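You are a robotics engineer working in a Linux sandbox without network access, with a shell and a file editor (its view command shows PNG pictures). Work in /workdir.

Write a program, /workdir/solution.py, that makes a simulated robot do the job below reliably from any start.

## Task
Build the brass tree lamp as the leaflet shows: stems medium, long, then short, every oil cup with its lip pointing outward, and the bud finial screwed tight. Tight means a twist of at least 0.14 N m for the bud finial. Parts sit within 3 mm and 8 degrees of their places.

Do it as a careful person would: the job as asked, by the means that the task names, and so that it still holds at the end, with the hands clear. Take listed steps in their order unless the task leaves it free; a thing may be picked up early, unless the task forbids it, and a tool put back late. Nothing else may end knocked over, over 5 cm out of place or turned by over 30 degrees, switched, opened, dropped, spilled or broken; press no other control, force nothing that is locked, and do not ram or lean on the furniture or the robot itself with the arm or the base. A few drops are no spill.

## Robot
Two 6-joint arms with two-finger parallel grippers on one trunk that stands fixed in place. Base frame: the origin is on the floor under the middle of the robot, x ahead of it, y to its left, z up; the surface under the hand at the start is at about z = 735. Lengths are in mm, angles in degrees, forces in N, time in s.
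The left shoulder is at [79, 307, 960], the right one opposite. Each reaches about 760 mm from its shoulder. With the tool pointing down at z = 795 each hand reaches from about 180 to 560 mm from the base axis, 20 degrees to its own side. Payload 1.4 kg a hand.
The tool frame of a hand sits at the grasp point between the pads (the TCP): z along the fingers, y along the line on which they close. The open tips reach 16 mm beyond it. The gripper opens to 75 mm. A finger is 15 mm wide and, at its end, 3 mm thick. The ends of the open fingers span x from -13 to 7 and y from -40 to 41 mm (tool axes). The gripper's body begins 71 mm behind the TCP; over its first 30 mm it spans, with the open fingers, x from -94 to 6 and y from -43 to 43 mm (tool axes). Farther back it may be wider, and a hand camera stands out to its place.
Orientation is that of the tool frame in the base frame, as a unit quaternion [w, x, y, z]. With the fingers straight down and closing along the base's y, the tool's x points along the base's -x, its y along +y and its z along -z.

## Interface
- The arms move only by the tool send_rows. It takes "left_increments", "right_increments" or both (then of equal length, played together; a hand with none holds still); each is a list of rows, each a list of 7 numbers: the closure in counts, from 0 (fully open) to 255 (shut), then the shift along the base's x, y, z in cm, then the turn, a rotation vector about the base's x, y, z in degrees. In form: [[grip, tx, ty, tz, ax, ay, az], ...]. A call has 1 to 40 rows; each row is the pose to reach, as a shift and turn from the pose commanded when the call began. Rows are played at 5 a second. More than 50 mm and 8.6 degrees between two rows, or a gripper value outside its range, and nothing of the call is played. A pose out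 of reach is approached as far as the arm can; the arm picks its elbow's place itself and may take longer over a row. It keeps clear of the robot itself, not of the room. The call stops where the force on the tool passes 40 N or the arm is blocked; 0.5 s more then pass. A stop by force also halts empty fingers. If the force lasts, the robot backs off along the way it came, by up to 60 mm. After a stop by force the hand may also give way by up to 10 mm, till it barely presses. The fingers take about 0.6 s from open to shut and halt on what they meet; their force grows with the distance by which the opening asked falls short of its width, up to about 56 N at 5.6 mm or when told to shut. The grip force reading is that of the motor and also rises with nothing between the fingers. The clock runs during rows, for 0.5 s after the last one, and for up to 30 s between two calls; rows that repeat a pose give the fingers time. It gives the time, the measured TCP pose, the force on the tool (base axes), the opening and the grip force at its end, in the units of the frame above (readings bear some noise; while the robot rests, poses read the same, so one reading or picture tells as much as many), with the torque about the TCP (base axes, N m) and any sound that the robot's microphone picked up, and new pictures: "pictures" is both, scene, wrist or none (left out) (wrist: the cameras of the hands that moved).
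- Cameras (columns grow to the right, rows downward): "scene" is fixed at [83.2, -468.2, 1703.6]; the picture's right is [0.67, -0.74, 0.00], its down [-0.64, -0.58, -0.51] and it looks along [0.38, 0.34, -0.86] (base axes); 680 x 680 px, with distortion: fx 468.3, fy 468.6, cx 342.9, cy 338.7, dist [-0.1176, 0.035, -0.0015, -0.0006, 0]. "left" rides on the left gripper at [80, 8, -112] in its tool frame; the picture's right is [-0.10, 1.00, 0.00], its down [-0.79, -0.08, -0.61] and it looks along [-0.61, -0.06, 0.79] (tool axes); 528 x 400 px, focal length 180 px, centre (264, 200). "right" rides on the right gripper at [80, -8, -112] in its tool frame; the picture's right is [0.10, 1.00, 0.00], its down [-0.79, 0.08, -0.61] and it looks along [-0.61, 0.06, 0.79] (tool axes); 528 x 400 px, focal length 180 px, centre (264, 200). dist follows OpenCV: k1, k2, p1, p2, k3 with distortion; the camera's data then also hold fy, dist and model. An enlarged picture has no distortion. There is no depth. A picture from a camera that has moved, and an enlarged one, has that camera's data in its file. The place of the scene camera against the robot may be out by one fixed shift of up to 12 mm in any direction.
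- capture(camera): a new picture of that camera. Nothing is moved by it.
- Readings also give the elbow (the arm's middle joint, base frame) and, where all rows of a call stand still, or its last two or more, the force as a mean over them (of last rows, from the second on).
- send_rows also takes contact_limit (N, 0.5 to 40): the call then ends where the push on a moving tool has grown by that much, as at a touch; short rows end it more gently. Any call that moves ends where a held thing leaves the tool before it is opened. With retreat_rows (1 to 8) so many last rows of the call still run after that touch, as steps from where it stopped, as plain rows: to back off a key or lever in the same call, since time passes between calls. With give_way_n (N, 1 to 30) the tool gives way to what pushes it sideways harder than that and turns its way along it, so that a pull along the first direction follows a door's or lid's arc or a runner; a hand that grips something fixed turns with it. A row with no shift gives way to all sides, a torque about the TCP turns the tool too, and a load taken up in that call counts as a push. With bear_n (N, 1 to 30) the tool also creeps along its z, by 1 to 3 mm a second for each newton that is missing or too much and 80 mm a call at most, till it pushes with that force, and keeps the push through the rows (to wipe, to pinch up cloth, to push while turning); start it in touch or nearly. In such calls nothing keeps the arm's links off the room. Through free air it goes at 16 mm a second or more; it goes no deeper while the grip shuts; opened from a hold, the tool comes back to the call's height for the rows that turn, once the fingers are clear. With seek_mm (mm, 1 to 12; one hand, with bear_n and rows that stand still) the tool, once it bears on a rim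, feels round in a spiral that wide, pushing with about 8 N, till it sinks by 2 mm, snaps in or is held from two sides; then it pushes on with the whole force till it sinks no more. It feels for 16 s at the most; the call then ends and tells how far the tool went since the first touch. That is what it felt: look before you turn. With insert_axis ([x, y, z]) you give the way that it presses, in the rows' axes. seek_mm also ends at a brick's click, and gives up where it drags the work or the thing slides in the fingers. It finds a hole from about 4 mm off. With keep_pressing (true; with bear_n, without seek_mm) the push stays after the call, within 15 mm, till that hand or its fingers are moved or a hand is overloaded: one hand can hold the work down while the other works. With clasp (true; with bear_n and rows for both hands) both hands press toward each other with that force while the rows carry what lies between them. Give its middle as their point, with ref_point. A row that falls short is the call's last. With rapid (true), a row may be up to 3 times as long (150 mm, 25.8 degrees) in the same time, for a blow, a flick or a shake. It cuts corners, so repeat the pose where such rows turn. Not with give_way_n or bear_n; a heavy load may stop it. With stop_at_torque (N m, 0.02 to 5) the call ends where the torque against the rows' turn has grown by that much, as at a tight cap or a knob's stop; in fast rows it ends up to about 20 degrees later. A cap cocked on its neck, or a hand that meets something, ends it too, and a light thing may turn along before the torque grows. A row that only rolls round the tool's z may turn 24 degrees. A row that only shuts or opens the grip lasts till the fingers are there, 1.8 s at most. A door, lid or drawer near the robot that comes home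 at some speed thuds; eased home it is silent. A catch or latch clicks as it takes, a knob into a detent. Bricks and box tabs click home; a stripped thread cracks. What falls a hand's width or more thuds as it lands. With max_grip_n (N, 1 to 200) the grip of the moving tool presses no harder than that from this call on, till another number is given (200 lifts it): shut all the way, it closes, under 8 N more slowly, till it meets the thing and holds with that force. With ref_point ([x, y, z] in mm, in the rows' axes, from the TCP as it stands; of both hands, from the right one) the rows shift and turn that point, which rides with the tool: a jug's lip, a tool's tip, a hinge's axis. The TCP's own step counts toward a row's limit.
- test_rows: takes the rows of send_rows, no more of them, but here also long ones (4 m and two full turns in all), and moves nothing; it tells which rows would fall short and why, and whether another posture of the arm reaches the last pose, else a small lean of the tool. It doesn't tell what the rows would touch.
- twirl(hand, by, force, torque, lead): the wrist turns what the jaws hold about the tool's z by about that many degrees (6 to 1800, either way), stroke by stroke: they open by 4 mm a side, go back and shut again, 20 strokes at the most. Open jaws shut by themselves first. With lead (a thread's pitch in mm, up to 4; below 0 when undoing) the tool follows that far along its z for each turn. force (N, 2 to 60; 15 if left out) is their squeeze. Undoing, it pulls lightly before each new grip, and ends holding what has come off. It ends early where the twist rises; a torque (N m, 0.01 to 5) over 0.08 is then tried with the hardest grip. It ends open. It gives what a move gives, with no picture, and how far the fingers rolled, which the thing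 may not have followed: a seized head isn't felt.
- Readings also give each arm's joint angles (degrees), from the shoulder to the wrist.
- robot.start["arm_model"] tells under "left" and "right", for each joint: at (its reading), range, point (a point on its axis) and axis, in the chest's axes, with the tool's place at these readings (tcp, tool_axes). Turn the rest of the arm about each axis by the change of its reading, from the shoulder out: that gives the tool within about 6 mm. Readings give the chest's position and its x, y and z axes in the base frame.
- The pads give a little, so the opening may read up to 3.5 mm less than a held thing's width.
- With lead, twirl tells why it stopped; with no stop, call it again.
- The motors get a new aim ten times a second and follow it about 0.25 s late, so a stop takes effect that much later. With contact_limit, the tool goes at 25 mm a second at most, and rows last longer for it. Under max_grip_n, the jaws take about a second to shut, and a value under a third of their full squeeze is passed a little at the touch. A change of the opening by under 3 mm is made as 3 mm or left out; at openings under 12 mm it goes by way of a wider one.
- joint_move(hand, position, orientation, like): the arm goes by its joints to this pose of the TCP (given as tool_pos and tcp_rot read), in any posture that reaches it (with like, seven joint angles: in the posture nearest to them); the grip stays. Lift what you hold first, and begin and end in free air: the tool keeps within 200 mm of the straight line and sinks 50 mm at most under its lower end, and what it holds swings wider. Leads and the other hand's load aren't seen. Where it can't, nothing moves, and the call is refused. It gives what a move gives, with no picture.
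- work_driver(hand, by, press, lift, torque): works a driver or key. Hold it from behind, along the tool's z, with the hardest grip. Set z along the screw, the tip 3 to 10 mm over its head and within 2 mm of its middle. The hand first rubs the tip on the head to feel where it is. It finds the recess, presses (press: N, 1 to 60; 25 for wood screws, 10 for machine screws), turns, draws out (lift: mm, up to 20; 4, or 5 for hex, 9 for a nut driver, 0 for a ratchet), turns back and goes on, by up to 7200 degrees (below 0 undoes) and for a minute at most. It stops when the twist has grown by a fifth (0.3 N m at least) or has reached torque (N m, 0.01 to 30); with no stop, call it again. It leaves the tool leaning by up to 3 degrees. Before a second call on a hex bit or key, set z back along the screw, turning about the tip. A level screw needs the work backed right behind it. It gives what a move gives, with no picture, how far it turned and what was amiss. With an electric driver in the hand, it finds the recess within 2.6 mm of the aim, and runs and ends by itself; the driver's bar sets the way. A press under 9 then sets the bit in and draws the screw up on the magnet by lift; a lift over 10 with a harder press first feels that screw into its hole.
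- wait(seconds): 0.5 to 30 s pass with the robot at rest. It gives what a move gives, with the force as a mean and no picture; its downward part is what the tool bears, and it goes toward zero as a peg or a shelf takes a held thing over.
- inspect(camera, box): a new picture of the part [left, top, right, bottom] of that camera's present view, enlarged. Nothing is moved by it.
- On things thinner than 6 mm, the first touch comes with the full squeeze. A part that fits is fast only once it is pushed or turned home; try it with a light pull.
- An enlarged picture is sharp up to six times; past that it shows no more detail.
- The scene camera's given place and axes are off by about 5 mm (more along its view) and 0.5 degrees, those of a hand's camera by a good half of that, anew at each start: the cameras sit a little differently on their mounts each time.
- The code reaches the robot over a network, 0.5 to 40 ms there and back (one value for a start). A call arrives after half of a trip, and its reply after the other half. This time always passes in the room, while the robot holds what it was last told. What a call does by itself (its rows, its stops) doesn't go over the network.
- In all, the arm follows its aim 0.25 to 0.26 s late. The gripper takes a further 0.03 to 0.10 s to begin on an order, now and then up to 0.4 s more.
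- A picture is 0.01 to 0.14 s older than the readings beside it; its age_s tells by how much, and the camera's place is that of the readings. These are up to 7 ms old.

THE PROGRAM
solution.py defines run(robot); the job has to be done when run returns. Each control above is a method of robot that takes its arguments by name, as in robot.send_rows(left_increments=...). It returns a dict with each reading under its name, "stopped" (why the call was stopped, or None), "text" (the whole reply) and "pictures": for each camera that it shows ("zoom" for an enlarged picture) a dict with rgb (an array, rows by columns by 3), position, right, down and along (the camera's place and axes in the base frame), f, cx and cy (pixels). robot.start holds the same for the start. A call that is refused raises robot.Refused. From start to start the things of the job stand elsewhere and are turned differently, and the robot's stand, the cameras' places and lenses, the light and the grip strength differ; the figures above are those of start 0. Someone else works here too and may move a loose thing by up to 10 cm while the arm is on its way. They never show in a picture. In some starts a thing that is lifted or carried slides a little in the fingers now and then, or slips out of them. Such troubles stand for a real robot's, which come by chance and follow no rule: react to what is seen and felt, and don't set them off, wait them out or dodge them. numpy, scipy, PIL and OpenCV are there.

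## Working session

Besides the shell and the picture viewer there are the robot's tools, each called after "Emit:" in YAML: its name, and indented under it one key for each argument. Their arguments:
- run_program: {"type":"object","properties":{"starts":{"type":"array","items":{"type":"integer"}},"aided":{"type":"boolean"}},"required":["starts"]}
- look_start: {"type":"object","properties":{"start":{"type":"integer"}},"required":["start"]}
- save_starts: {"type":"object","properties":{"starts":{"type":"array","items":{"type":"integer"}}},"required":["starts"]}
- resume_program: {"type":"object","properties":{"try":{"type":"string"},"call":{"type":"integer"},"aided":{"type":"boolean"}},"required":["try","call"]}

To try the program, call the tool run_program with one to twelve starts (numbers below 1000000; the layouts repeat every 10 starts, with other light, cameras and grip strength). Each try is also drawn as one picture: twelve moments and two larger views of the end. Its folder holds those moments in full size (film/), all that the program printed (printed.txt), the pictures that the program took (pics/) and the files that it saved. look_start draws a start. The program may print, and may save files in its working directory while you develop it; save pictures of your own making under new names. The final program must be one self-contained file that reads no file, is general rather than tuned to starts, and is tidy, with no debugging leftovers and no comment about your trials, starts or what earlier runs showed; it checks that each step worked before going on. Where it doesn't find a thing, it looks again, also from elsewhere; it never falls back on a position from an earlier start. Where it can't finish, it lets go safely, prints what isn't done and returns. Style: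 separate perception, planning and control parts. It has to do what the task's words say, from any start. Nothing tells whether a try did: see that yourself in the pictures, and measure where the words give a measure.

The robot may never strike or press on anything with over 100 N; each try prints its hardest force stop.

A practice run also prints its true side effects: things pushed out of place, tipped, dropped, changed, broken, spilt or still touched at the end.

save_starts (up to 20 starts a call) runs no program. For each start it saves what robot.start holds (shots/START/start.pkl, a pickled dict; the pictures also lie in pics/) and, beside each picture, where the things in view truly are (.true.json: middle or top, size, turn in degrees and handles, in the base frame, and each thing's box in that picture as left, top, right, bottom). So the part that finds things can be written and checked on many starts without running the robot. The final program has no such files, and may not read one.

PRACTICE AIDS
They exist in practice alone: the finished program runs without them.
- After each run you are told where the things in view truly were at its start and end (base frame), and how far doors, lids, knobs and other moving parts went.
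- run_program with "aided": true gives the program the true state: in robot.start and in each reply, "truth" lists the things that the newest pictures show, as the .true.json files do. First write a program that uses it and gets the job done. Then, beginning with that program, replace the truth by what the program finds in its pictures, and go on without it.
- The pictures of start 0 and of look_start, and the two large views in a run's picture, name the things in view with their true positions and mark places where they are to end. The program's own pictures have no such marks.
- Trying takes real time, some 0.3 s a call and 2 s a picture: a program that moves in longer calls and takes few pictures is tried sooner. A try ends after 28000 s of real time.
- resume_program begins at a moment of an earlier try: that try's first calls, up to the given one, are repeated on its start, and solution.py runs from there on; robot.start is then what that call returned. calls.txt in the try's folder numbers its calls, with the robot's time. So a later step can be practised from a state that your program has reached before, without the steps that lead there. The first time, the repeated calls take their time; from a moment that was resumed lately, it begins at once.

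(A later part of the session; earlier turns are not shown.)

```bash
cd /workdir && wc dev/src/*
```

```text
   185    811   6522 dev/src/a_geometry.py
   201   1207   9824 dev/src/b_models.py
   473   3061  25135 dev/src/c_vision.py
   415   2551  21161 dev/src/d_planning.py
   148    679   6794 dev/src/e_control.py
   235   1344  12267 dev/src/f_job.py
   351   1821  17984 dev/src/g_build.py
    83    375   5209 dev/src/y_debug.py
  2091  11849 104896 total
```

```bash
cd /workdir && cat dev/src/a_geometry.py dev/src/b_models.py
```

```text
"""Builds the brass tree lamp.

The arm nearer to the lamp foot (the builder) fits every part. The other arm (the helper)
brings the parts that the builder cannot reach and lends its camera as a side view.
Lengths are in mm, angles in degrees; a pose is a 4 x 4 matrix in the base frame.
"""
import copy
import functools
import heapq
import itertools

import cv2
import numpy as np
from scipy.optimize import least_squares, linear_sum_assignment
from scipy.spatial import ConvexHull
from scipy.spatial.distance import cdist
from scipy.spatial.transform import Rotation

cv2.setNumThreads(1)

# ======================================================================================
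# Geometry
# ======================================================================================

UP = np.array([0.0, 0.0, 1.0])


def shift(x, y=None, z=None):
    """Pose of a pure shift, given as one vector or three numbers (arrays give many poses)."""
    vector = np.asarray(x, float) if y is None else np.stack(np.broadcast_arrays(x, y, z), -1)
    pose = np.tile(np.eye(4), vector.shape[:-1] + (1, 1))
    pose[..., :3, 3] = vector
    return pose


def turn(axis, angle):
    """Pose of a pure turn about "x", "y" or "z" (an array of angles gives many poses)."""
    i, j = {"x": (1, 2), "y": (2, 0), "z": (0, 1)}[axis]
    angle = np.radians(angle)
    pose = np.tile(np.eye(4), np.shape(angle) + (1, 1))
    pose[..., i, i] = pose[..., j, j] = np.cos(angle)
    pose[..., j, i] = np.sin(angle)
    pose[..., i, j] = -np.sin(angle)
    return pose


def make_pose(rotation, position):
    pose = shift(position)
    pose[:3, :3] = rotation
    return pose


def invert(pose):
    return np.linalg.inv(pose)


def apply(pose, points):
    return points @ np.swapaxes(pose[..., :3, :3], -1, -2) + pose[..., None, :3, 3]


def nudge(pose, twist):
    """The pose turned about its own origin by twist[:3] and shifted by twist[3:]."""
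    rotation = Rotation.from_rotvec(twist[:3], degrees=True).as_matrix()
    return make_pose(rotation @ pose[:3, :3], pose[:3, 3] + twist[3:])


def twist_between(start, end):
    """The twist that nudges start onto end."""
    rotation = Rotation.from_matrix(end[..., :3, :3] @ np.swapaxes(start[..., :3, :3], -1, -2))
    return np.concatenate([rotation.as_rotvec(degrees=True), end[..., :3, 3] - start[..., :3, 3]], -1)


def norm(vector):
    return np.linalg.norm(vector, axis=-1)


def wrap(angle, period=360.0):
    return (angle + period / 2) % period - period / 2


def bearing(vector):
    return np.degrees(np.arctan2(vector[..., 1], vector[..., 0]))


def heading(angle):
    return turn("z", angle)[..., :3, 0]


def angle_between(a, b):
    return np.degrees(np.arctan2(norm(np.cross(a, b)), np.sum(a * b, -1)))


def tilt_of(pose):
    return angle_between(pose[..., :3, 2], UP)


def aligned(pose, axis):
    """The pose turned the shortest way till its z lies along the axis."""
    normal = np.cross(pose[:3, 2], axis)
    angle = angle_between(pose[:3, 2], axis)
    return nudge(pose, np.r_[normal / max(norm(normal), 1e-9) * angle, 0, 0, 0])


def tool_attitude(azimuth, pitch):
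    """Fingers leaning by pitch from straight down toward the azimuth, closing level."""
    return turn("z", azimuth) @ turn("y", 180.0 - np.asarray(pitch))


def ring(radius, height, count=48):
    return radius * heading(np.arange(count) * 360.0 / count) + height * UP


def box(xs, ys, zs):
    return np.array(list(itertools.product(xs, ys, zs)), float)


def lathe(profile, count=48):
    """Convex pieces of the solid that a (radius, height) profile sweeps round z."""
    runs = [list(profile[:2])]
    for radius, height in profile[2:]:
        (r0, h0), (r1, h1) = runs[-1][-2:]
        if (r1 - r0) * (height - h1) < (h1 - h0) * (radius - r1):
            runs.append([(r1, h1)])
        runs[-1].append((radius, height))
    return [np.vstack([ring(r, h, count) for r, h in run]) for run in runs]


def strip(stations, low, high):
    """Flat convex piece along x, from (x, half width) stations."""
    return np.vstack([box([x], [-half, half], [low, high]) for x, half in stations])


def thinned(points, spacing):
    return points[np.unique(np.round(points / spacing), axis=0, return_index=True)[1]]


def clustered(points, cell=24.0, size=40):
    """The points in compact groups of equal size, as one array."""
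    labels = np.unique(np.floor(points / cell), axis=0, return_inverse=True)[1].ravel()
    groups = [points[labels == label] for label in np.unique(labels)]
    return np.array([np.resize(group[i:i + size], (size, 3))
                     for group in groups for i in range(0, len(group), size)]).reshape(-1, size, 3)


class Convex:
    """A convex solid, for distances, lines of sight and points spread over its surface."""

    def __init__(self, corners):
        self.corners = corners
        self.hull = ConvexHull(corners)
        self.planes = thinned(self.hull.equations, np.array([0.01, 0.01, 0.01, 0.1]))

    def distance(self, points):
        """A lower bound of the distance from outside; negative inside."""
        heights = self.planes[:, :3] @ points.reshape(-1, 3).T + self.planes[:, 3:]
        return heights.max(0).reshape(points.shape[:-1])

    def hides(self, origin, points, margin=0.0):
        """Which of the points have the solid between them and the origin."""
        rate = (points - origin) @ self.planes[:, :3].T
        room = margin - self.planes[:, 3] - self.planes[:, :3] @ origin
        reach = room / np.where(np.abs(rate) < 1e-9, 1e-9, rate)
        enters = np.where(rate < 0, reach, 0).max(1)
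        leaves = np.where(rate >= 0, reach, 1).min(1)
        return enters < np.minimum(leaves, 1)

    def surface(self, spacing):
        points = []
        for a, b, c in self.corners[self.hull.simplices]:
            count = int(max(norm(a - b), norm(b - c), norm(c - a)) / spacing) + 2
            u, v = np.triu_indices(count)
            points.append(a + np.outer(count - 1 - v, b - a) / (count - 1) + np.outer(u, c - a) / (count - 1))
        return thinned(np.vstack([self.corners] + points), spacing)


class Shell:
    """The convex solids of one rigid thing, with a few points on their surfaces."""

    def __init__(self, pieces):
        self.solids = [Convex(piece) for piece in pieces]
        self.points = thinned(np.vstack([solid.surface(35.0) for solid in self.solids]), 1.0)
        self.middle = (self.points.max(0) + self.points.min(0)) / 2
        self.radius = norm(self.points - self.middle).max()


# ======================================================================================
# Models of the kit and of the robot
# ======================================================================================

TABLE_Z = 735.0
BOARD_Z = 747.0
WORK_BOARD = (228.0, 388.0)
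PARTS_BOARD = (228.0, 346.5)
PEGS = [(85, 160), (85, -30), (85, -95), (85, -160)]
COLLAR_HEIGHT = 40.0
ROD_HEIGHT = 233.0
SOCKET_FLOOR = 4.0
SOCKET_RIM = 11.0


class Kind:
    """One kind of part. Its frame has the origin in the middle of its underside, z up.

    core: the round convex pieces that the fingers may touch; extras: those they may not.
    folds: its symmetry about z (0 for round). tilts: the ways in which it comes to rest.
    """

    def __init__(self, name, core, grip_height, grip_width, tilts, extras=(), folds=0,
                 reversible=False, reach=0.0):
        self.name, self.core, self.pieces, self.tilts = name, core, core + list(extras), tilts
        self.grip_height, self.grip_width = grip_height, grip_width
        self.folds, self.reversible, self.reach = folds, reversible, reach
        self.corners = np.vstack(self.pieces)
        self.height = self.corners[:, 2].max()
        self.middle = np.array([0.0, 0.0, self.height / 2])
        self.radius = norm(self.corners - self.middle).max()
        self.flip = shift(self.middle) @ turn("y", 180.0) @ shift(-self.middle)
        self.points = self._surface(self.pieces)
        self.clusters = clustered(self.points)
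        self.shell = Shell([piece[::6] if len(piece) >= 96 else piece for piece in self.pieces])
        self.extra_clusters = clustered(self._surface(extras)) if extras else self.clusters[:0]

    def equals(self, pose):
        """The poses in which the part looks the same as in this one."""
        poses = pose @ turn("z", np.arange(0, 360, 360 / self.folds if self.folds else 5.0))
        return np.concatenate([poses, poses @ self.flip]) if self.reversible else poses

    @staticmethod
    def _surface(pieces):
        coarse = [Convex(piece[::3] if len(piece) >= 96 else piece) for piece in pieces]
        return thinned(np.vstack([solid.surface(5.0) for solid in coarse]), 5.0)


def stem_kind(name, height, half_profile):
    half = [(13.4, 0), (14.3, 1.2), (12.9, 4), (11.6, 4.5)] + half_profile
    profile = half + [(r, height - h) for r, h in half[-2::-1]]
    return Kind(name, lathe(profile), height / 2, 2 * half[-1][0], (0, 90), reversible=True)


def crown_kind(name, arms, reach):
    hub = lathe([(13.5, 0), (13.5, 21.3), (14.6, 22.4), (13.5, 24)])
    socket = lathe([(15.5, 0), (15.5, SOCKET_RIM)])[0] + [reach, 0, 0]
    arm = strip([(12, 3.8), (reach / 2, 6.1), (reach - 13, 3.2)], 0.8, 5.6)
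    extras = [apply(turn("z", k * 360.0 / arms), piece) for k in range(arms) for piece in (arm, socket)]
    return Kind(name, hub, 19.0, 27.0, (0,), extras, folds=arms, reach=reach)


MEDIUM = stem_kind("medium stem", 44, [(12.8, 9), (15.4, 13), (17.5, 17), (18.4, 19.8), (18.6, 22)])
LONG = stem_kind("long stem", 60, [(12.6, 12), (13.9, 18), (15.2, 24), (15.7, 30)])
SHORT = stem_kind("short stem", 28, [(12.6, 7.5), (14.5, 10), (15.9, 12), (16.3, 14)])
LOWER_CROWN = crown_kind("four-armed crown", 4, 80.0)
UPPER_CROWN = crown_kind("three-armed crown", 3, 56.0)
CUP = Kind("oil cup",
           lathe([(10.3, 0), (11.3, 1), (11.3, 7.5), (18.1, 11.4), (21.1, 16.3), (21.1, 22.5), (21.6, 24)]),
           20.0, 41.0, (0, 53), [strip([(19, 8), (32.5, 1.3)], 20.6, 24)], folds=1)
CUP_TOP = [ring(21.3, 24), strip([(19, 8), (32.5, 1.3)], 24, 24)]
WICK = np.vstack([np.linspace((5, 0, 16), (19, 0, 23.5), 10), np.linspace((21, 0, 24), (31, 0, 24.5), 7)])
FINIAL = Kind("bud finial",
              lathe([(13.2, 0), (13.9, 1.5), (13.2, 2.8), (13.2, 13), (13.9, 14.3), (13.2, 16), (8, 16.1),
                     (11.6, 21), (13.3, 27), (11.2, 34), (5.7, 43), (0.5, 52)]),
              16.0, 27.0, (0, 90, 120))
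FOOT = Kind("lamp foot",
            lathe([(73, 0), (73, 4.4), (65, 9.4), (58, 15), (48, 18.5), (36, 22), (26, 27.5), (18, 34.5),
                   (20.5, 36.5), (20.5, COLLAR_HEIGHT), (3.8, COLLAR_HEIGHT + 0.01),
                   (3.8, ROD_HEIGHT - 1), (2.9, ROD_HEIGHT)], 96),
            0.0, 0.0, (0,))
STACK = [MEDIUM, LOWER_CROWN, LONG, UPPER_CROWN, SHORT, FINIAL]
KIT = [CUP] * 7 + STACK
CROWN_YAW = {LOWER_CROWN: 45.0, UPPER_CROWN: 0.0}

MAX_OPENING = 75.0
UPPER_ARM, FOREARM, WRIST_LINK, FOREARM_BEND = 264.0, 252.24, 74.0, 13.76
WRIST_TO_TCP = np.array([44.0, 0.0, 166.3])
JOINT_LOW = np.array([-140.0, -88.0, 22.0, -88.0, -88.0, -118.0])
JOINT_HIGH = np.array([140.0, 118.0, 172.0, 88.0, 88.0, 118.0])


FINGER_SECTIONS = [box((-4, 6.3), (0, 2.6), [15.2]), box((-13.4, 6.2), (0, 4.6), [6]),
                   box((-27, 6.4), (0.7, 6.7), [-9.2]), box((-56.4, 6.4), (3.6, 17), [-35]),
                   box((-80, 6.4), (3.6, 25), [-52]), box((-94, 6.4), (3.6, 25), [-64])]
FINGER_PIECES = [np.vstack(FINGER_SECTIONS[first:last]) for first, last in ((0, 3), (2, 4), (3, 6))]
HAND_PIECES = [box((-94, 8), (-44, 44), (-95, -64)),
               np.vstack([ring(32, z, 8) + [-44, 0, 0] for z in (-90, -200)]),
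               box((-92, -70), (-22, 22), (-112, -90))]
CAMERA_PIECES = [box((-15, 80), (-6, 6), (-130, -118)),
                 np.vstack([box([x], (-22, 22), [z]) for x, z in ((76, -122), (92, -103), (107, -118), (91, -137))])]
FINGER, HAND, CAMERA = Shell(FINGER_PIECES), Shell(HAND_PIECES), Shell(CAMERA_PIECES)
WRIST = Shell([box((-105, 35), (-40, 40), (-45, 39)), box((-43, 43), (-43, 43), (-117, -40))])
LOWER_ARM = Shell([box((-56, 42), (-44, 44), (-FOREARM, 0))])


def finger_poses(opening):
    """Both fingers in the tool frame; the second is the mirror image of the first."""
    return [np.diag([1.0, side, 1.0, 1.0]) @ shift(0.0, np.asarray(opening) / 2, 0.0) for side in (1, -1)]


def hand_shells(tool, opening):
    return [(tool, HAND), (tool, CAMERA)] + [(tool @ finger, FINGER) for finger in finger_poses(opening)]


def link_poses(joints):
    """Poses of forearm, wrist and tool in the shoulder's frame."""
    q = np.moveaxis(np.asarray(joints, float), -1, 0)
    elbow = turn("z", q[0]) @ shift(20, 0, 0) @ turn("y", q[1]) @ shift(0, 0, UPPER_ARM)
    forearm = elbow @ turn("y", q[2] - FOREARM_BEND) @ shift(0, 0, FOREARM)
    wrist = forearm @ turn("y", q[3] + FOREARM_BEND) @ shift(0, 0, WRIST_LINK)
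    return forearm, wrist, wrist @ turn("x", q[4]) @ turn("z", q[5]) @ shift(WRIST_TO_TCP)


def solve_joints(tool):
    """Elbow-up joints for tool poses in the shoulder's frame; NaN where out of reach."""
    wrist = tool[..., :3, 3] - tool[..., :3, :3] @ WRIST_TO_TCP
    yaw = bearing(wrist)
    axes = turn("z", -yaw) @ tool
    pitch = np.arctan2(axes[..., 0, 2], axes[..., 2, 2]) % (2 * np.pi)
    out = norm(wrist[..., :2]) - 20 - WRIST_LINK * np.sin(pitch)
    high = wrist[..., 2] - WRIST_LINK * np.cos(pitch)
    cosine = (out ** 2 + high ** 2 - UPPER_ARM ** 2 - FOREARM ** 2) / (2 * UPPER_ARM * FOREARM)
    bend = np.arccos(np.where(np.abs(cosine) <= 1, cosine, np.nan))
    lean = np.arctan2(out, high) - np.arctan2(FOREARM * np.sin(bend), UPPER_ARM + FOREARM * cosine)
    elbow = bend + np.radians(FOREARM_BEND)
    rest = [lean, elbow, pitch - lean - elbow, -np.arcsin(axes[..., 1, 2].clip(-1, 1)),
            np.arctan2(axes[..., 1, 0], axes[..., 1, 1])]
    return np.stack([yaw, *np.degrees(rest)], -1)


class ArmModel:
    """Kinematics of one arm, with the errors that lie between its readings and the truth."""

    ERROR_SPREAD = np.array([0.6, 1.0, 2.0, 25, 25, 10] + [2.0] * 6 + [0.3] * 3 + [1.0] * 3)

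    def __init__(self, shoulder, mount):
        self.shoulder, self.mount = shift(shoulder), mount
        self.sightings = []
        self.errors = np.zeros(18)
        self._use(self.errors)

    def _use(self, errors):
        self.base = nudge(self.shoulder, errors[:6])
        self.offsets = errors[6:12]
        self.flange = nudge(np.eye(4), errors[12:])

    def read_joints(self, read_pose):
        return solve_joints(invert(self.shoulder) @ read_pose)

    def read_pose(self, joints):
        return self.shoulder @ link_poses(joints)[2]

    def links(self, joints):
        forearm, wrist, tool = link_poses(joints + self.offsets)
        return self.base @ forearm, self.base @ wrist, self.base @ tool @ self.flange

    def tool(self, joints):
        return self.links(joints)[2]

    def camera(self, joints):
        return self.tool(joints) @ self.mount

    def shells(self, joints, opening):
        forearm, wrist, tool = self.links(joints)
        return hand_shells(tool, opening) + [(wrist, WRIST), (forearm, LOWER_ARM)]

    def joints_for(self, tool):
        return solve_joints(invert(self.base) @ tool @ invert(self.flange)) - self.offsets

    @staticmethod
    def leeway(joints):
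        """Degrees left to the nearest joint limit; negative where out of reach."""
        return np.nan_to_num(np.minimum(joints - JOINT_LOW, JOINT_HIGH - joints).min(-1), nan=-90.0)

    def learn(self, joints, camera, covariance):
        """Takes in one measured camera pose and fits the errors to all of them."""
        covariance = covariance + np.diag([0.12] * 3 + [0.7] * 3) ** 2
        self.sightings.append((joints, camera, np.linalg.cholesky(np.linalg.inv(covariance)).T))
        all_joints, cameras, weights = (np.array(column) for column in zip(*self.sightings))

        def misfit(scaled):
            self._use(scaled * self.ERROR_SPREAD)
            return np.r_[scaled, (weights @ twist_between(self.camera(all_joints), cameras)[..., None]).ravel()]

        best = least_squares(misfit, self.errors / self.ERROR_SPREAD, loss="soft_l1", f_scale=3.0,
                             ftol=1e-3, max_nfev=20)
        self.errors = best.x * self.ERROR_SPREAD
        self._use(self.errors)
```

```bash
cd /workdir && cat dev/src/c_vision.py
```

```text
# ======================================================================================
# Perception: fitting outlines of known shapes to pictures
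# ======================================================================================

FIXED = (0.0,) * 6


class Body:
    """Something with an uncertain pose. spread: its doubt in degrees about, and mm along, x, y, z."""

    def __init__(self, pieces, pose, spread=FIXED, colour="brass", kind=None):
        self.pieces, self.pose, self.spread = pieces, pose, spread
        self.colour, self.kind = colour, kind
        self.covariance = None
        self.match = 0.0

    @classmethod
    def of(cls, kind, pose, spread=FIXED):
        return cls(kind.pieces, pose, spread, kind=kind)

    @property
    def middle(self):
        return self.pose[:3, :3] @ self.kind.middle + self.pose[:3, 3]

    @property
    def points(self):
        return apply(self.pose, self.kind.points)


def colour_map(rgb, colour):
    """How much each pixel looks like brass, a green board, a light rim, a white wick or the dark gripper."""
    r, g, b = np.moveaxis(cv2.GaussianBlur(rgb, (0, 0), 0.7).astype(np.float32), 2, 0)
    if colour == "green":
        return np.clip((g - (r + b) / 2) / (g + 8) / 0.2, -0.5, 1.5)
    if colour == "light":
        return np.log(r + g + 30) * 1.2
    if colour == "white":
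        return np.clip((b / (np.maximum(r, g) + 8) - 0.35) / 0.4, 0, 1)
    if colour == "dark":
        return np.clip(2.6 - np.log(np.maximum(g, b) + 10) / 2, 0, 1) * 2
    yellow = np.clip(((np.minimum(1.15 * r, g) - b) / (g + 8) - 0.14) / 0.4, 0, 1)
    glare = np.clip((np.minimum(r, g + 10) - 205) / 40, 0, 1)
    return np.minimum(yellow + glare, 1)


class Picture:
    """A pinhole picture.

    eye: the Body that holds its camera's pose; screens: (pose, Shell) of the robot's parts that may
    hide things; ledges: the solids of the room that may.
    """

    def __init__(self, rgb, focal, centre, eye, screens=(), ledges=()):
        self.rgb, self.focal, self.centre = rgb, focal, np.asarray(centre, float)
        self.eye, self.ledges = eye, ledges
        self.screens = [(invert(pose) @ eye.pose, shell) for pose, shell in screens]
        self.size = np.array(rgb.shape[1::-1])
        self._maps = {}

    def loosened(self, doubt):
        """The same picture with a camera of its own, which a fit may shift by about that much."""
        picture = copy.copy(self)
        picture.eye = Body([], self.eye.pose, (0, 0, 0) + (doubt,) * 3)
        return picture

    def map(self, colour):
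        if colour not in self._maps:
            self._maps[colour] = colour_map(self.rgb, colour)
        return self._maps[colour]

    def local(self, points):
        return (points - self.eye.pose[:3, 3]) @ self.eye.pose[:3, :3]

    def project(self, points):
        local = self.local(points)
        return self.centre + self.focal * local[..., :2] / np.maximum(local[..., 2:], 1.0), local[..., 2]

    def on_plane(self, pixels, z):
        """Where the rays through the pixels meet the level plane at z."""
        pixels = np.asarray(pixels, float)
        rays = np.concatenate([(pixels - self.centre) / self.focal, np.ones_like(pixels[..., :1])], -1)
        rays, origin = rays @ self.eye.pose[:3, :3].T, self.eye.pose[:3, 3]
        return origin + rays * (z - origin[2]) / np.minimum(rays[..., 2:], -1e-3)

    def pixels_per_mm(self, point):
        return self.focal / max(self.local(point)[2], 20.0)

    def shows(self, points):
        pixels, depth = self.project(points)
        seen = (depth > 15) & ((pixels > 3) & (pixels < self.size - 4)).all(-1)
        local = self.local(points)
        for camera, shell in self.screens:
            for solid in shell.solids:
                seen[seen] = ~solid.hides(camera[:3, 3], apply(camera, local[seen]), margin=0.8)
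        for solid in self.ledges:
            seen[seen] = ~solid.hides(self.eye.pose[:3, 3], points[seen])
        return seen

    def clear_view(self, body, clutter):
        """The share of the part that is in view and apart from the clutter."""
        points = body.points[::4]
        return np.mean(self.shows(points) & (self.sample(self.mask(clutter), self.project(points)[0])[:, 0] == 0))

    def screened(self):
        """The mask of the pixels at the rim and of those that the robot itself may cover."""
        mask = self.mask([Body([solid.corners for solid in shell.solids], self.eye.pose @ invert(camera))
                          for camera, shell in self.screens])
        return cv2.rectangle(mask, (0, 0), tuple(int(side) - 1 for side in self.size), 1, 1)

    @staticmethod
    def sample(image, pixels):
        grid = pixels.astype(np.float32).reshape(len(pixels), -1, 2)
        return cv2.remap(image, grid, None, cv2.INTER_LINEAR, borderMode=cv2.BORDER_REPLICATE)

    def hulls(self, body):
        """For each convex piece: the points, pixels and depths of its outline's corners."""
        for piece in body.pieces:
            points = apply(body.pose, piece)
            pixels, depth = self.project(points)
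            if depth.min() > 10 and (pixels.max(0) > 0).all() and (pixels.min(0) < self.size).all():
                order = cv2.convexHull(pixels.astype(np.float32), returnPoints=False)[:, 0]
                yield points[order], pixels[order], depth[order]

    def mask(self, bodies):
        mask = np.zeros(self.rgb.shape[:2], np.uint8)
        for body in bodies:
            for _, pixels, _ in self.hulls(body):
                cv2.fillConvexPoly(mask, np.round(pixels * 16).astype(np.int32), 1, shift=4)
        return mask

    def outline(self, body, clutter=None, step=3.0):
        """Points, pixels and outward normals along the visible outline, where it is clear of the clutter mask."""
        rows = [np.zeros((0, 7))]
        mask = np.zeros(self.rgb.shape[:2], np.uint8) if clutter is None else clutter.copy()
        for points, pixels, depth in self.hulls(body):
            cv2.fillConvexPoly(mask, np.round(pixels * 16).astype(np.int32), 1, shift=4)
            sides = np.roll(pixels, -1, 0) - pixels
            lengths = norm(sides) + 1e-9
            ends = np.cumsum(lengths)
            along = np.arange(step / 2, ends[-1], step)
            i = np.searchsorted(ends, along)
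            j = (i + 1) % len(pixels)
            share = 1 - (ends[i] - along) / lengths[i]
            blend = (share * depth[i] / (share * depth[i] + (1 - share) * depth[j]))[:, None]
            rows.append(np.hstack([points[i] * (1 - blend) + points[j] * blend,
                                   pixels[i] + share[:, None] * sides[i],
                                   sides[i][:, ::-1] * [1, -1] / lengths[i, None]]))
        rows = np.vstack(rows)
        rows = rows[((rows[:, 3:5] > 3) & (rows[:, 3:5] < self.size - 4)).all(1)]
        u, v = np.round(rows[:, 3:5] + 2 * rows[:, 5:]).astype(int).T
        rows = rows[mask[v, u] == 0]
        rows = rows[self.shows(rows[:, :3])]
        return rows[:, :3], rows[:, 3:5], rows[:, 5:]

    def edge_offsets(self, colour, pixels, normals, reach):
        """How far along each normal the colour ends, and how clear that edge is (0 to 1)."""
        steps = np.arange(-int(reach) - 2, int(reach) + 3)
        profile = self.sample(self.map(colour), pixels[:, None] + steps[:, None] * normals[:, None])
        drop = profile[:, :-4] - profile[:, 4:]
        best = np.argmax(drop * (1 - 0.6 * (steps[2:-2] / (reach + 1)) ** 2), 1)
        clarity = np.clip((drop[np.arange(len(best)), best] - 0.12) / 0.3, 0, 1)
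        offsets = steps[2:-2][best].astype(float)
        half = 1.5 if self.focal < 250 else 2.0
        for _ in range(2):
            steps = offsets[:, None] + np.linspace(half, -half, 7)
            light = (self.sample(self.rgb, pixels[:, None] + steps[..., None] * normals[:, None]) / 16.0) ** 2
            contrast = np.maximum.accumulate(norm(light - light[:, :1]), 1)
            offsets += (((contrast.sum(1) / (contrast[:, -1] + 1) - 0.5) / 6 - 0.5) * 2 * half).clip(-0.7, 0.7)
        return offsets, clarity


def looks_into(picture, cup):
    return angle_between(picture.eye.pose[:3, 3] - cup.middle, cup.pose[:3, 2]) < 75


def edge_sources(picture, body, clutter):
    """The things whose outlines show for a body, each with the mask of where they do not."""
    yield body, clutter
    if body.kind is CUP and looks_into(picture, body):
        wall = cv2.erode(picture.mask([body]), np.ones((3, 3), np.uint8))
        yield Body(CUP_TOP, body.pose, colour="light"), clutter | (1 - wall)


def edge_equations(picture, body, clutter, reach):
    """Measured edge offsets of a body, with their rates of change under twists of body and camera."""
    points, pixels, normals = picture.outline(body, clutter)
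    if len(points) == 0:
        return None
    offsets, clarity = picture.edge_offsets(body.colour, pixels, normals, reach)
    rate = np.c_[picture.focal * normals, -((pixels - picture.centre) * normals).sum(1)]
    rate = rate / picture.local(points)[:, 2:] @ picture.eye.pose[:3, :3].T
    rates = [np.c_[np.radians(np.cross(points - item.pose[:3, 3], rate)), rate] for item in (body, picture.eye)]
    return offsets, clarity, rates[0], -rates[1]


def fit(pictures, bodies, reaches, clutter=()):
    """Moves the bodies and cameras, within their spreads, till the outlines lie on the edges.

    reaches: how far to look for edges in each round, in pixels. Each body's match becomes
    the share of its visible outline that then lies on an edge.
    """
    items = list(dict.fromkeys([*bodies, *(picture.eye for picture in pictures)]))
    slots = {item: slice(6 * i, 6 * i + 6) for i, item in enumerate(items)}
    priors = [item.pose for item in items]
    stiffness = np.maximum(np.concatenate([item.spread for item in items]), 1e-3) ** -2.0
    still = {picture: picture.mask(clutter) for picture in pictures}
    for body in bodies:
        body.match = 0.0
    for reach in reaches:
        blocks = []
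        for picture, (index, body) in itertools.product(pictures, enumerate(bodies)):
            others = [other for other in bodies if other is not body and other.colour == "brass"]
            for source, hidden in edge_sources(picture, body, still[picture] | picture.mask(others)):
                found = edge_equations(picture, source, hidden, reach)
                if found is not None:
                    rates = np.zeros((len(found[0]), len(stiffness)))
                    rates[:, slots[body]], rates[:, slots[picture.eye]] = found[2:]
                    blocks.append((*found[:2], rates, np.full(len(rates), index), np.full(len(rates), source is body)))
        if not blocks:
            return
        offsets, clarity, rates, owners, outer = (np.concatenate(column) for column in zip(*blocks))
        drift = np.concatenate([twist_between(prior, item.pose) for prior, item in zip(priors, items)])
        scale, change = max(0.7, reach / 4), np.zeros(len(stiffness))
        for _ in range(5):
            weights = clarity / (scale ** 2 + (offsets - rates @ change) ** 2) / 4
            information = rates.T @ (rates * weights[:, None]) + np.diag(stiffness)
            change = np.linalg.solve(information, rates.T @ (weights * offsets) - stiffness * drift)
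        for item in items:
            item.pose = nudge(item.pose, change[slots[item]])
    on_edge = (clarity > 0.3) * np.clip(2.2 - np.abs(offsets - rates @ change), 0, 1)
    covariance = np.linalg.inv(information)
    for item in items:
        item.covariance = covariance[slots[item], slots[item]]
    for index, body in enumerate(bodies):
        own = owners == index
        body.match = min(on_edge[own].sum() / (np.where(outer[own], 1.0, 0.5).sum() + 5), 0.97)


def image_shift(picture, body, radius, clutter=()):
    """The shift across the view, up to radius mm, that best lays the body's outline on the picture's edges."""
    outlines = [(source.colour, *picture.outline(source, hidden))
                for source, hidden in edge_sources(picture, body, picture.mask(clutter))]
    points = outlines[0][1]
    if len(points) < 10:
        return np.zeros(3)
    scale = picture.pixels_per_mm(points.mean(0))
    step, every = max(1.0, radius * scale / 20), len(points) // 150 + 1
    shifts, score = box(np.arange(-20, 21), np.arange(-20, 21), [0])[:, :2] * step, 0
    for colour, _, pixels, normals in (outline for outline in outlines if len(outline[1])):
        image = cv2.GaussianBlur(picture.map(colour), (0, 0), step * 0.6)
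        inner, outer = (picture.sample(image, shifts[:, None] + (pixels + side * step * normals)[::every])
                        for side in (-1, 1))
        score = score + (inner - outer).clip(-0.6, 0.6).sum(1)
    score *= 1 - 0.25 * (norm(shifts) / (radius * scale + 1)) ** 2
    return picture.eye.pose[:3, :2] @ shifts[np.argmax(score)] / scale


def best_turn(pictures, body, clutter=()):
    """The turn about its own axis that best lays the lip or the arms of a part on brass, and a wick on white."""
    angles = wrap(np.arange(0, 360 / body.kind.folds, 4.0), 360 / body.kind.folds)
    poses = body.pose @ turn("z", angles)
    score = -np.abs(angles) / 2000

    def evidence(picture, colour, points, hiding):
        pixels = picture.project(apply(poses, points))[0]
        seen = picture.shows(apply(poses, points).reshape(-1, 3)).reshape(len(angles), -1)
        seen &= picture.sample(picture.mask(hiding), pixels) == 0
        return ((picture.sample(picture.map(colour), pixels) - 0.3) * seen).mean(1)

    for picture in pictures:
        extras = body.kind.extra_clusters.reshape(-1, 3)[::3]
        score += evidence(picture, "brass", extras, [Body(body.kind.core, body.pose), *clutter])
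        if body.kind is CUP and looks_into(picture, body):
            middle, left, right = (evidence(picture, "white", WICK + [0, y, 0], []) for y in (0, 3.8, -3.8))
            score += middle - np.maximum(left, right)
    return turn("z", angles[np.argmax(score)])


def track(picture, body, radius, clutter=(), any_turn=False):
    """Fits one body that is known to within radius mm."""
    way = image_shift(picture, body, radius, clutter)
    ray = body.middle + way - picture.eye.pose[:3, 3]
    stiff = ray / np.square(body.spread[3:])
    body.pose = shift(way - ray * (stiff @ way) / (stiff @ ray)) @ body.pose
    if any_turn and body.kind.folds:
        if body.kind is CUP:
            fit([picture], [body], (10, 6, 4), clutter)
        body.pose = body.pose @ best_turn([picture], body, clutter)
    fit([picture], [body], (12, 8, 6, 4, 3, 3), clutter)


def measured(picture, body, radius, spread, clutter=(), any_turn=False):
    """A copy of the part, fitted to the picture; it may lie up to radius mm from where it is thought to be."""
    copies = []
    for way, share in [(np.zeros(3), 1.0)] + [(way, 0.4) for way in ring(radius * 0.6, 0, 5)]:
        copied = Body.of(body.kind, shift(way) @ body.pose, spread)
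        track(picture, copied, radius * share, clutter, any_turn)
        copied.match *= min(1.0, brass_share([picture], copied) / 0.7)
        copies.append(copied)
        if copied.match > 0.7:
            break
    best = max(copies, key=lambda copied: copied.match + 0.04 * (copied is copies[0]))
    if not body.kind.folds:
        best.pose = make_pose(aligned(body.pose, best.pose[:3, 2])[:3, :3], best.pose[:3, 3])
    return best


def find_mount(picture, opening):
    """Fits the picture's camera, given in the tool frame, to the fingers that it shows."""
    tips, roots = (Body([apply(finger, piece) for finger in finger_poses(opening) for piece in pieces],
                        np.eye(4), colour="dark") for pieces in (FINGER_PIECES[:2], FINGER_PIECES[2:]))
    picture.eye.pose = shift(-image_shift(picture, tips, 9.0, [roots])) @ picture.eye.pose
    fit([picture], [tips], (12, 8, 6, 4, 3, 3), [roots])
    return tips.match


def board_body(size, pose, spread=FIXED):
    return Body([box((-size[0] / 2, size[0] / 2), (-size[1] / 2, size[1] / 2), [0])], pose, spread, "green")


def find_board(picture, size, near_y):
    """Looks for a green board of that size in the table's half round near_y; gives its rough pose."""
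    cell = 4.0
    xs, ys = np.arange(150, 850, cell), np.arange(near_y - 450, near_y + 450, cell)
    ground = box(xs, ys, [BOARD_Z])
    pixels = picture.project(ground)[0].reshape(len(xs), len(ys), 2)
    green = picture.sample(picture.map("green"), pixels)
    seen = picture.shows(ground).reshape(green.shape)
    brass = picture.sample(picture.map("brass"), pixels) > 0.6
    evidence = (np.clip((green - 0.6) * 4, -1, 1) * (seen & ~brass)).astype(np.float32)
    half = int(max(size) / 2 / cell) + 12
    offsets = box(np.arange(-half, half + 1), np.arange(-half, half + 1), [0]) * cell
    evidence = cv2.copyMakeBorder(evidence, half, half, half, half, cv2.BORDER_CONSTANT, value=0)
    best = (-np.inf,)
    for yaw in np.arange(-21, 22, 3.0):
        outside = (np.abs(apply(turn("z", -yaw), offsets)[:, :2]) - np.divide(size, 2)).max(1)
        template = np.select([outside < 0, outside < 25], [1, -1], 0).reshape(2 * half + 1, -1)
        _, score, _, (j, i) = cv2.minMaxLoc(cv2.matchTemplate(evidence, template.astype(np.float32), cv2.TM_CCORR))
        best = max(best, (score * cell ** 2 / np.prod(size), xs[i], ys[j], yaw))
    score, x, y, yaw = best
    return shift(x, y, BOARD_Z) @ turn("z", yaw) if score > 0.35 else None


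def board_shift(picture, body, radius):
    """The level shift, up to radius mm, that best lays the lowest ring of a round body on brass."""
    steps = np.arange(-radius, radius + 1, 5.0)
    shifts, size = box(steps, steps, [0]), body.kind.corners[:, 0].max()
    inner, outer = (picture.sample(picture.map("brass"), picture.project(
        shifts[:, None] + apply(body.pose, ring(size + gap, 5, 24)))[0]).mean(1) for gap in (-8, 8))
    return shifts[np.argmax(inner - outer)]


def resting_attitudes(kind, tilt):
    """The attitudes in which to look for a part that rests at this tilt."""
    for azimuth in np.arange(0, 180 if kind.reversible else 360, 22.5) if tilt else [0]:
        step = 45 if tilt else 7.5 if kind.reach else 15
        for roll in np.arange(0, 360 / kind.folds, step) if kind.folds else [0]:
            yield turn("z", azimuth) @ turn("y", tilt) @ turn("z", roll)


def resting_spread(pose, height_doubt=0.8):
    return (0.3, 0.3, 10, 8, 8, height_doubt) if tilt_of(pose) < 5 else (10, 10, 10, 8, 8, height_doubt + 0.7)


class Blob:
    """A patch of brass pixels. unseen: the mask of the picture's pixels that tell nothing."""

    def __init__(self, picture, mask, unseen):
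        self.picture, self.mask, self.unseen = picture, mask, unseen
        self.pixels = np.argwhere(mask)[:, ::-1]
        self.centre = self.pixels.mean(0)
        self.spot = picture.on_plane(self.centre, BOARD_Z + 8)
        self.scale = picture.pixels_per_mm(self.spot)
        self.area = len(self.pixels) / self.scale ** 2
        self.cut = np.count_nonzero(cv2.dilate(mask, np.ones((7, 7), np.uint8)) & unseen) / np.sqrt(len(self.pixels))

    def covered(self, mask):
        return mask[self.pixels[:, 1], self.pixels[:, 0]].mean()

    def guesses(self, kind, tilt, support):
        """Poses in which such a part would look most like the blob, as (score, Body), the best first."""
        picture, zoom = self.picture, min(1.0, 0.9 / self.scale)
        half = int((kind.radius * 1.5 + 8) * self.scale * zoom)
        slack = int(np.ptp(self.pixels, axis=0).max() * zoom / 2)
        crop, size = np.c_[np.eye(2) * zoom, half + slack - self.centre * zoom], (2 * (half + slack),) * 2
        brass = cv2.warpAffine(self.mask.astype(np.float32), crop, size)
        seen = cv2.warpAffine(1 - 0.8 * self.unseen.astype(np.float32), crop, size, borderValue=0.2)
        canvas = Picture(np.zeros((2 * half, 2 * half), np.uint8), picture.focal * zoom,
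                         (picture.centre - self.centre) * zoom + half, picture.eye)
        rim = np.ones((2 * int(4 * self.scale * zoom) + 1,) * 2, np.uint8)
        guesses, floor = [], support(self.spot)
        for attitude in resting_attitudes(kind, tilt):
            middle = attitude[:3, :3] @ kind.middle
            height = middle[2] - (kind.corners @ attitude[2, :3]).min()
            body = Body.of(kind, shift(picture.on_plane(self.centre, floor + height) - middle) @ attitude, resting_spread(attitude))
            mask = canvas.mask([body])
            inside, whole, around = (cv2.matchTemplate(image, template.astype(np.float32), cv2.TM_CCORR) for image, template
                                     in ((brass, mask), (seen, mask), (brass, cv2.dilate(mask, rim) - mask)))
            _, score, _, place = cv2.minMaxLoc(inside / (whole + around + 0.15 * (brass.sum() - inside) + 1))
            pixel = self.centre + (np.array(place) - slack) / zoom
            height += support(picture.on_plane(pixel, BOARD_Z + height))
            body.pose = shift(picture.on_plane(pixel, height) - middle) @ attitude
            guesses.append((score, body))
        return sorted(guesses, key=lambda guess: -guess[0])


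def brass_blobs(picture, unseen, explained, zone):
    """The blobs of a part's size that lie in the zone and that the explained bodies do not account for."""
    unseen = unseen | cv2.dilate(picture.mask(explained), np.ones((9, 9), np.uint8))
    brass = cv2.morphologyEx((picture.map("brass") > 0.45).astype(np.uint8), cv2.MORPH_CLOSE, np.ones((5, 5), np.uint8))
    brass = cv2.morphologyEx(brass & (1 - unseen), cv2.MORPH_OPEN, np.ones((3, 3), np.uint8))
    count, labels, stats, _ = cv2.connectedComponentsWithStats(brass)
    blobs = [Blob(picture, (labels == label).astype(np.uint8), unseen)
             for label in range(1, count) if stats[label, cv2.CC_STAT_AREA] > 60]
    return [blob for blob in blobs if zone.distance(blob.spot) < 0 and 350 < blob.area < 14000
            and norm(blob.spot - picture.eye.pose[:3, 3]) < 500]


def brass_share(pictures, body):
    """The share of the body's visible bulk that looks like brass."""
    inner = body.middle + (body.points - body.middle) * (1.0 if body.kind.reach else 0.7)
    values = []
    for picture in pictures:
        points = inner[picture.shows(inner)]
        if len(points):
            values.extend(picture.sample(picture.map("brass"), picture.project(points)[0])[:, 0] > 0.4)
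    return np.mean(values) if values else 0.0


def explain_blob(pictures, blob, kinds, known, support):
    """The parts that could explain a blob, fitted to all the pictures; the best match first."""
    guesses = []
    for kind, tilt in [(kind, tilt) for kind in kinds for tilt in kind.tilts]:
        plain = max([score for score, _ in guesses], default=0)
        if blob.area > (1400 if kind.reach else 0) and not (kind.folds and tilt and plain > 0.93):
            guesses += blob.guesses(kind, tilt, support)[:(1, 2, 2, 5)[2 * bool(tilt) + bool(kind.folds)]]
    top = max([score for score, _ in guesses], default=0)
    bodies = [body for score, body in guesses if score > max(top - 0.2, 0.45)]
    for body in bodies:
        views = [picture.loosened(1.2) for picture in pictures if picture.shows(body.points[::8]).any()]
        fit(views, [body], (10, 6, 4), known)
        if body.kind is CUP:
            body.pose = body.pose @ best_turn(views, body, known)
        fit(views, [body], (4, 3, 2), known)
        body.match *= min(1.0, brass_share(views, body) / 0.8) * blob.covered(blob.picture.mask([body])) ** 0.15
        body.match -= 0.09 * (tilt_of(body.pose) > 12)
    return sorted((body for body in bodies if body.match > 0.45), key=lambda body: -body.match)


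def find_parts(pictures, wanted, known, ignored, support, zone):
    """Finds loose parts.

    wanted: their kinds, one entry for each part; known: brass that is accounted for; ignored: Bodies whose
    pixels do not count; support(point): the height of the surface there; zone: the Convex that parts lie in.
    """
    unseen = {picture: picture.mask(ignored) | picture.screened() for picture in pictures}
    findings = []
    for _ in range(2 * len(wanted) + 4):
        explained = known + [bodies[0] for bodies in findings]
        blobs = [blob for picture in pictures for blob in brass_blobs(picture, unseen[picture], explained, zone)]
        if not blobs:
            break
        blob = max(blobs, key=lambda blob: np.sqrt(blob.scale) * blob.area ** 0.3 / (1 + 2 * blob.cut))
        bodies = explain_blob(pictures, blob, list(dict.fromkeys(wanted)), explained, support)
        if bodies and all(norm(bodies[0].middle - other[0].middle) > 22 for other in findings):
            findings.append(bodies)
        else:
            unseen[blob.picture] |= blob.mask
    options = [[next((body for body in bodies if body.kind is kind), None) for kind in wanted] for bodies in findings]
    matches = np.array([[body.match if body else 0 for body in row] for row in options]).reshape(-1, len(wanted))
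    return [options[i][j] for i, j in zip(*linear_sum_assignment(-matches ** 2)) if matches[i, j] > 0.5]
```

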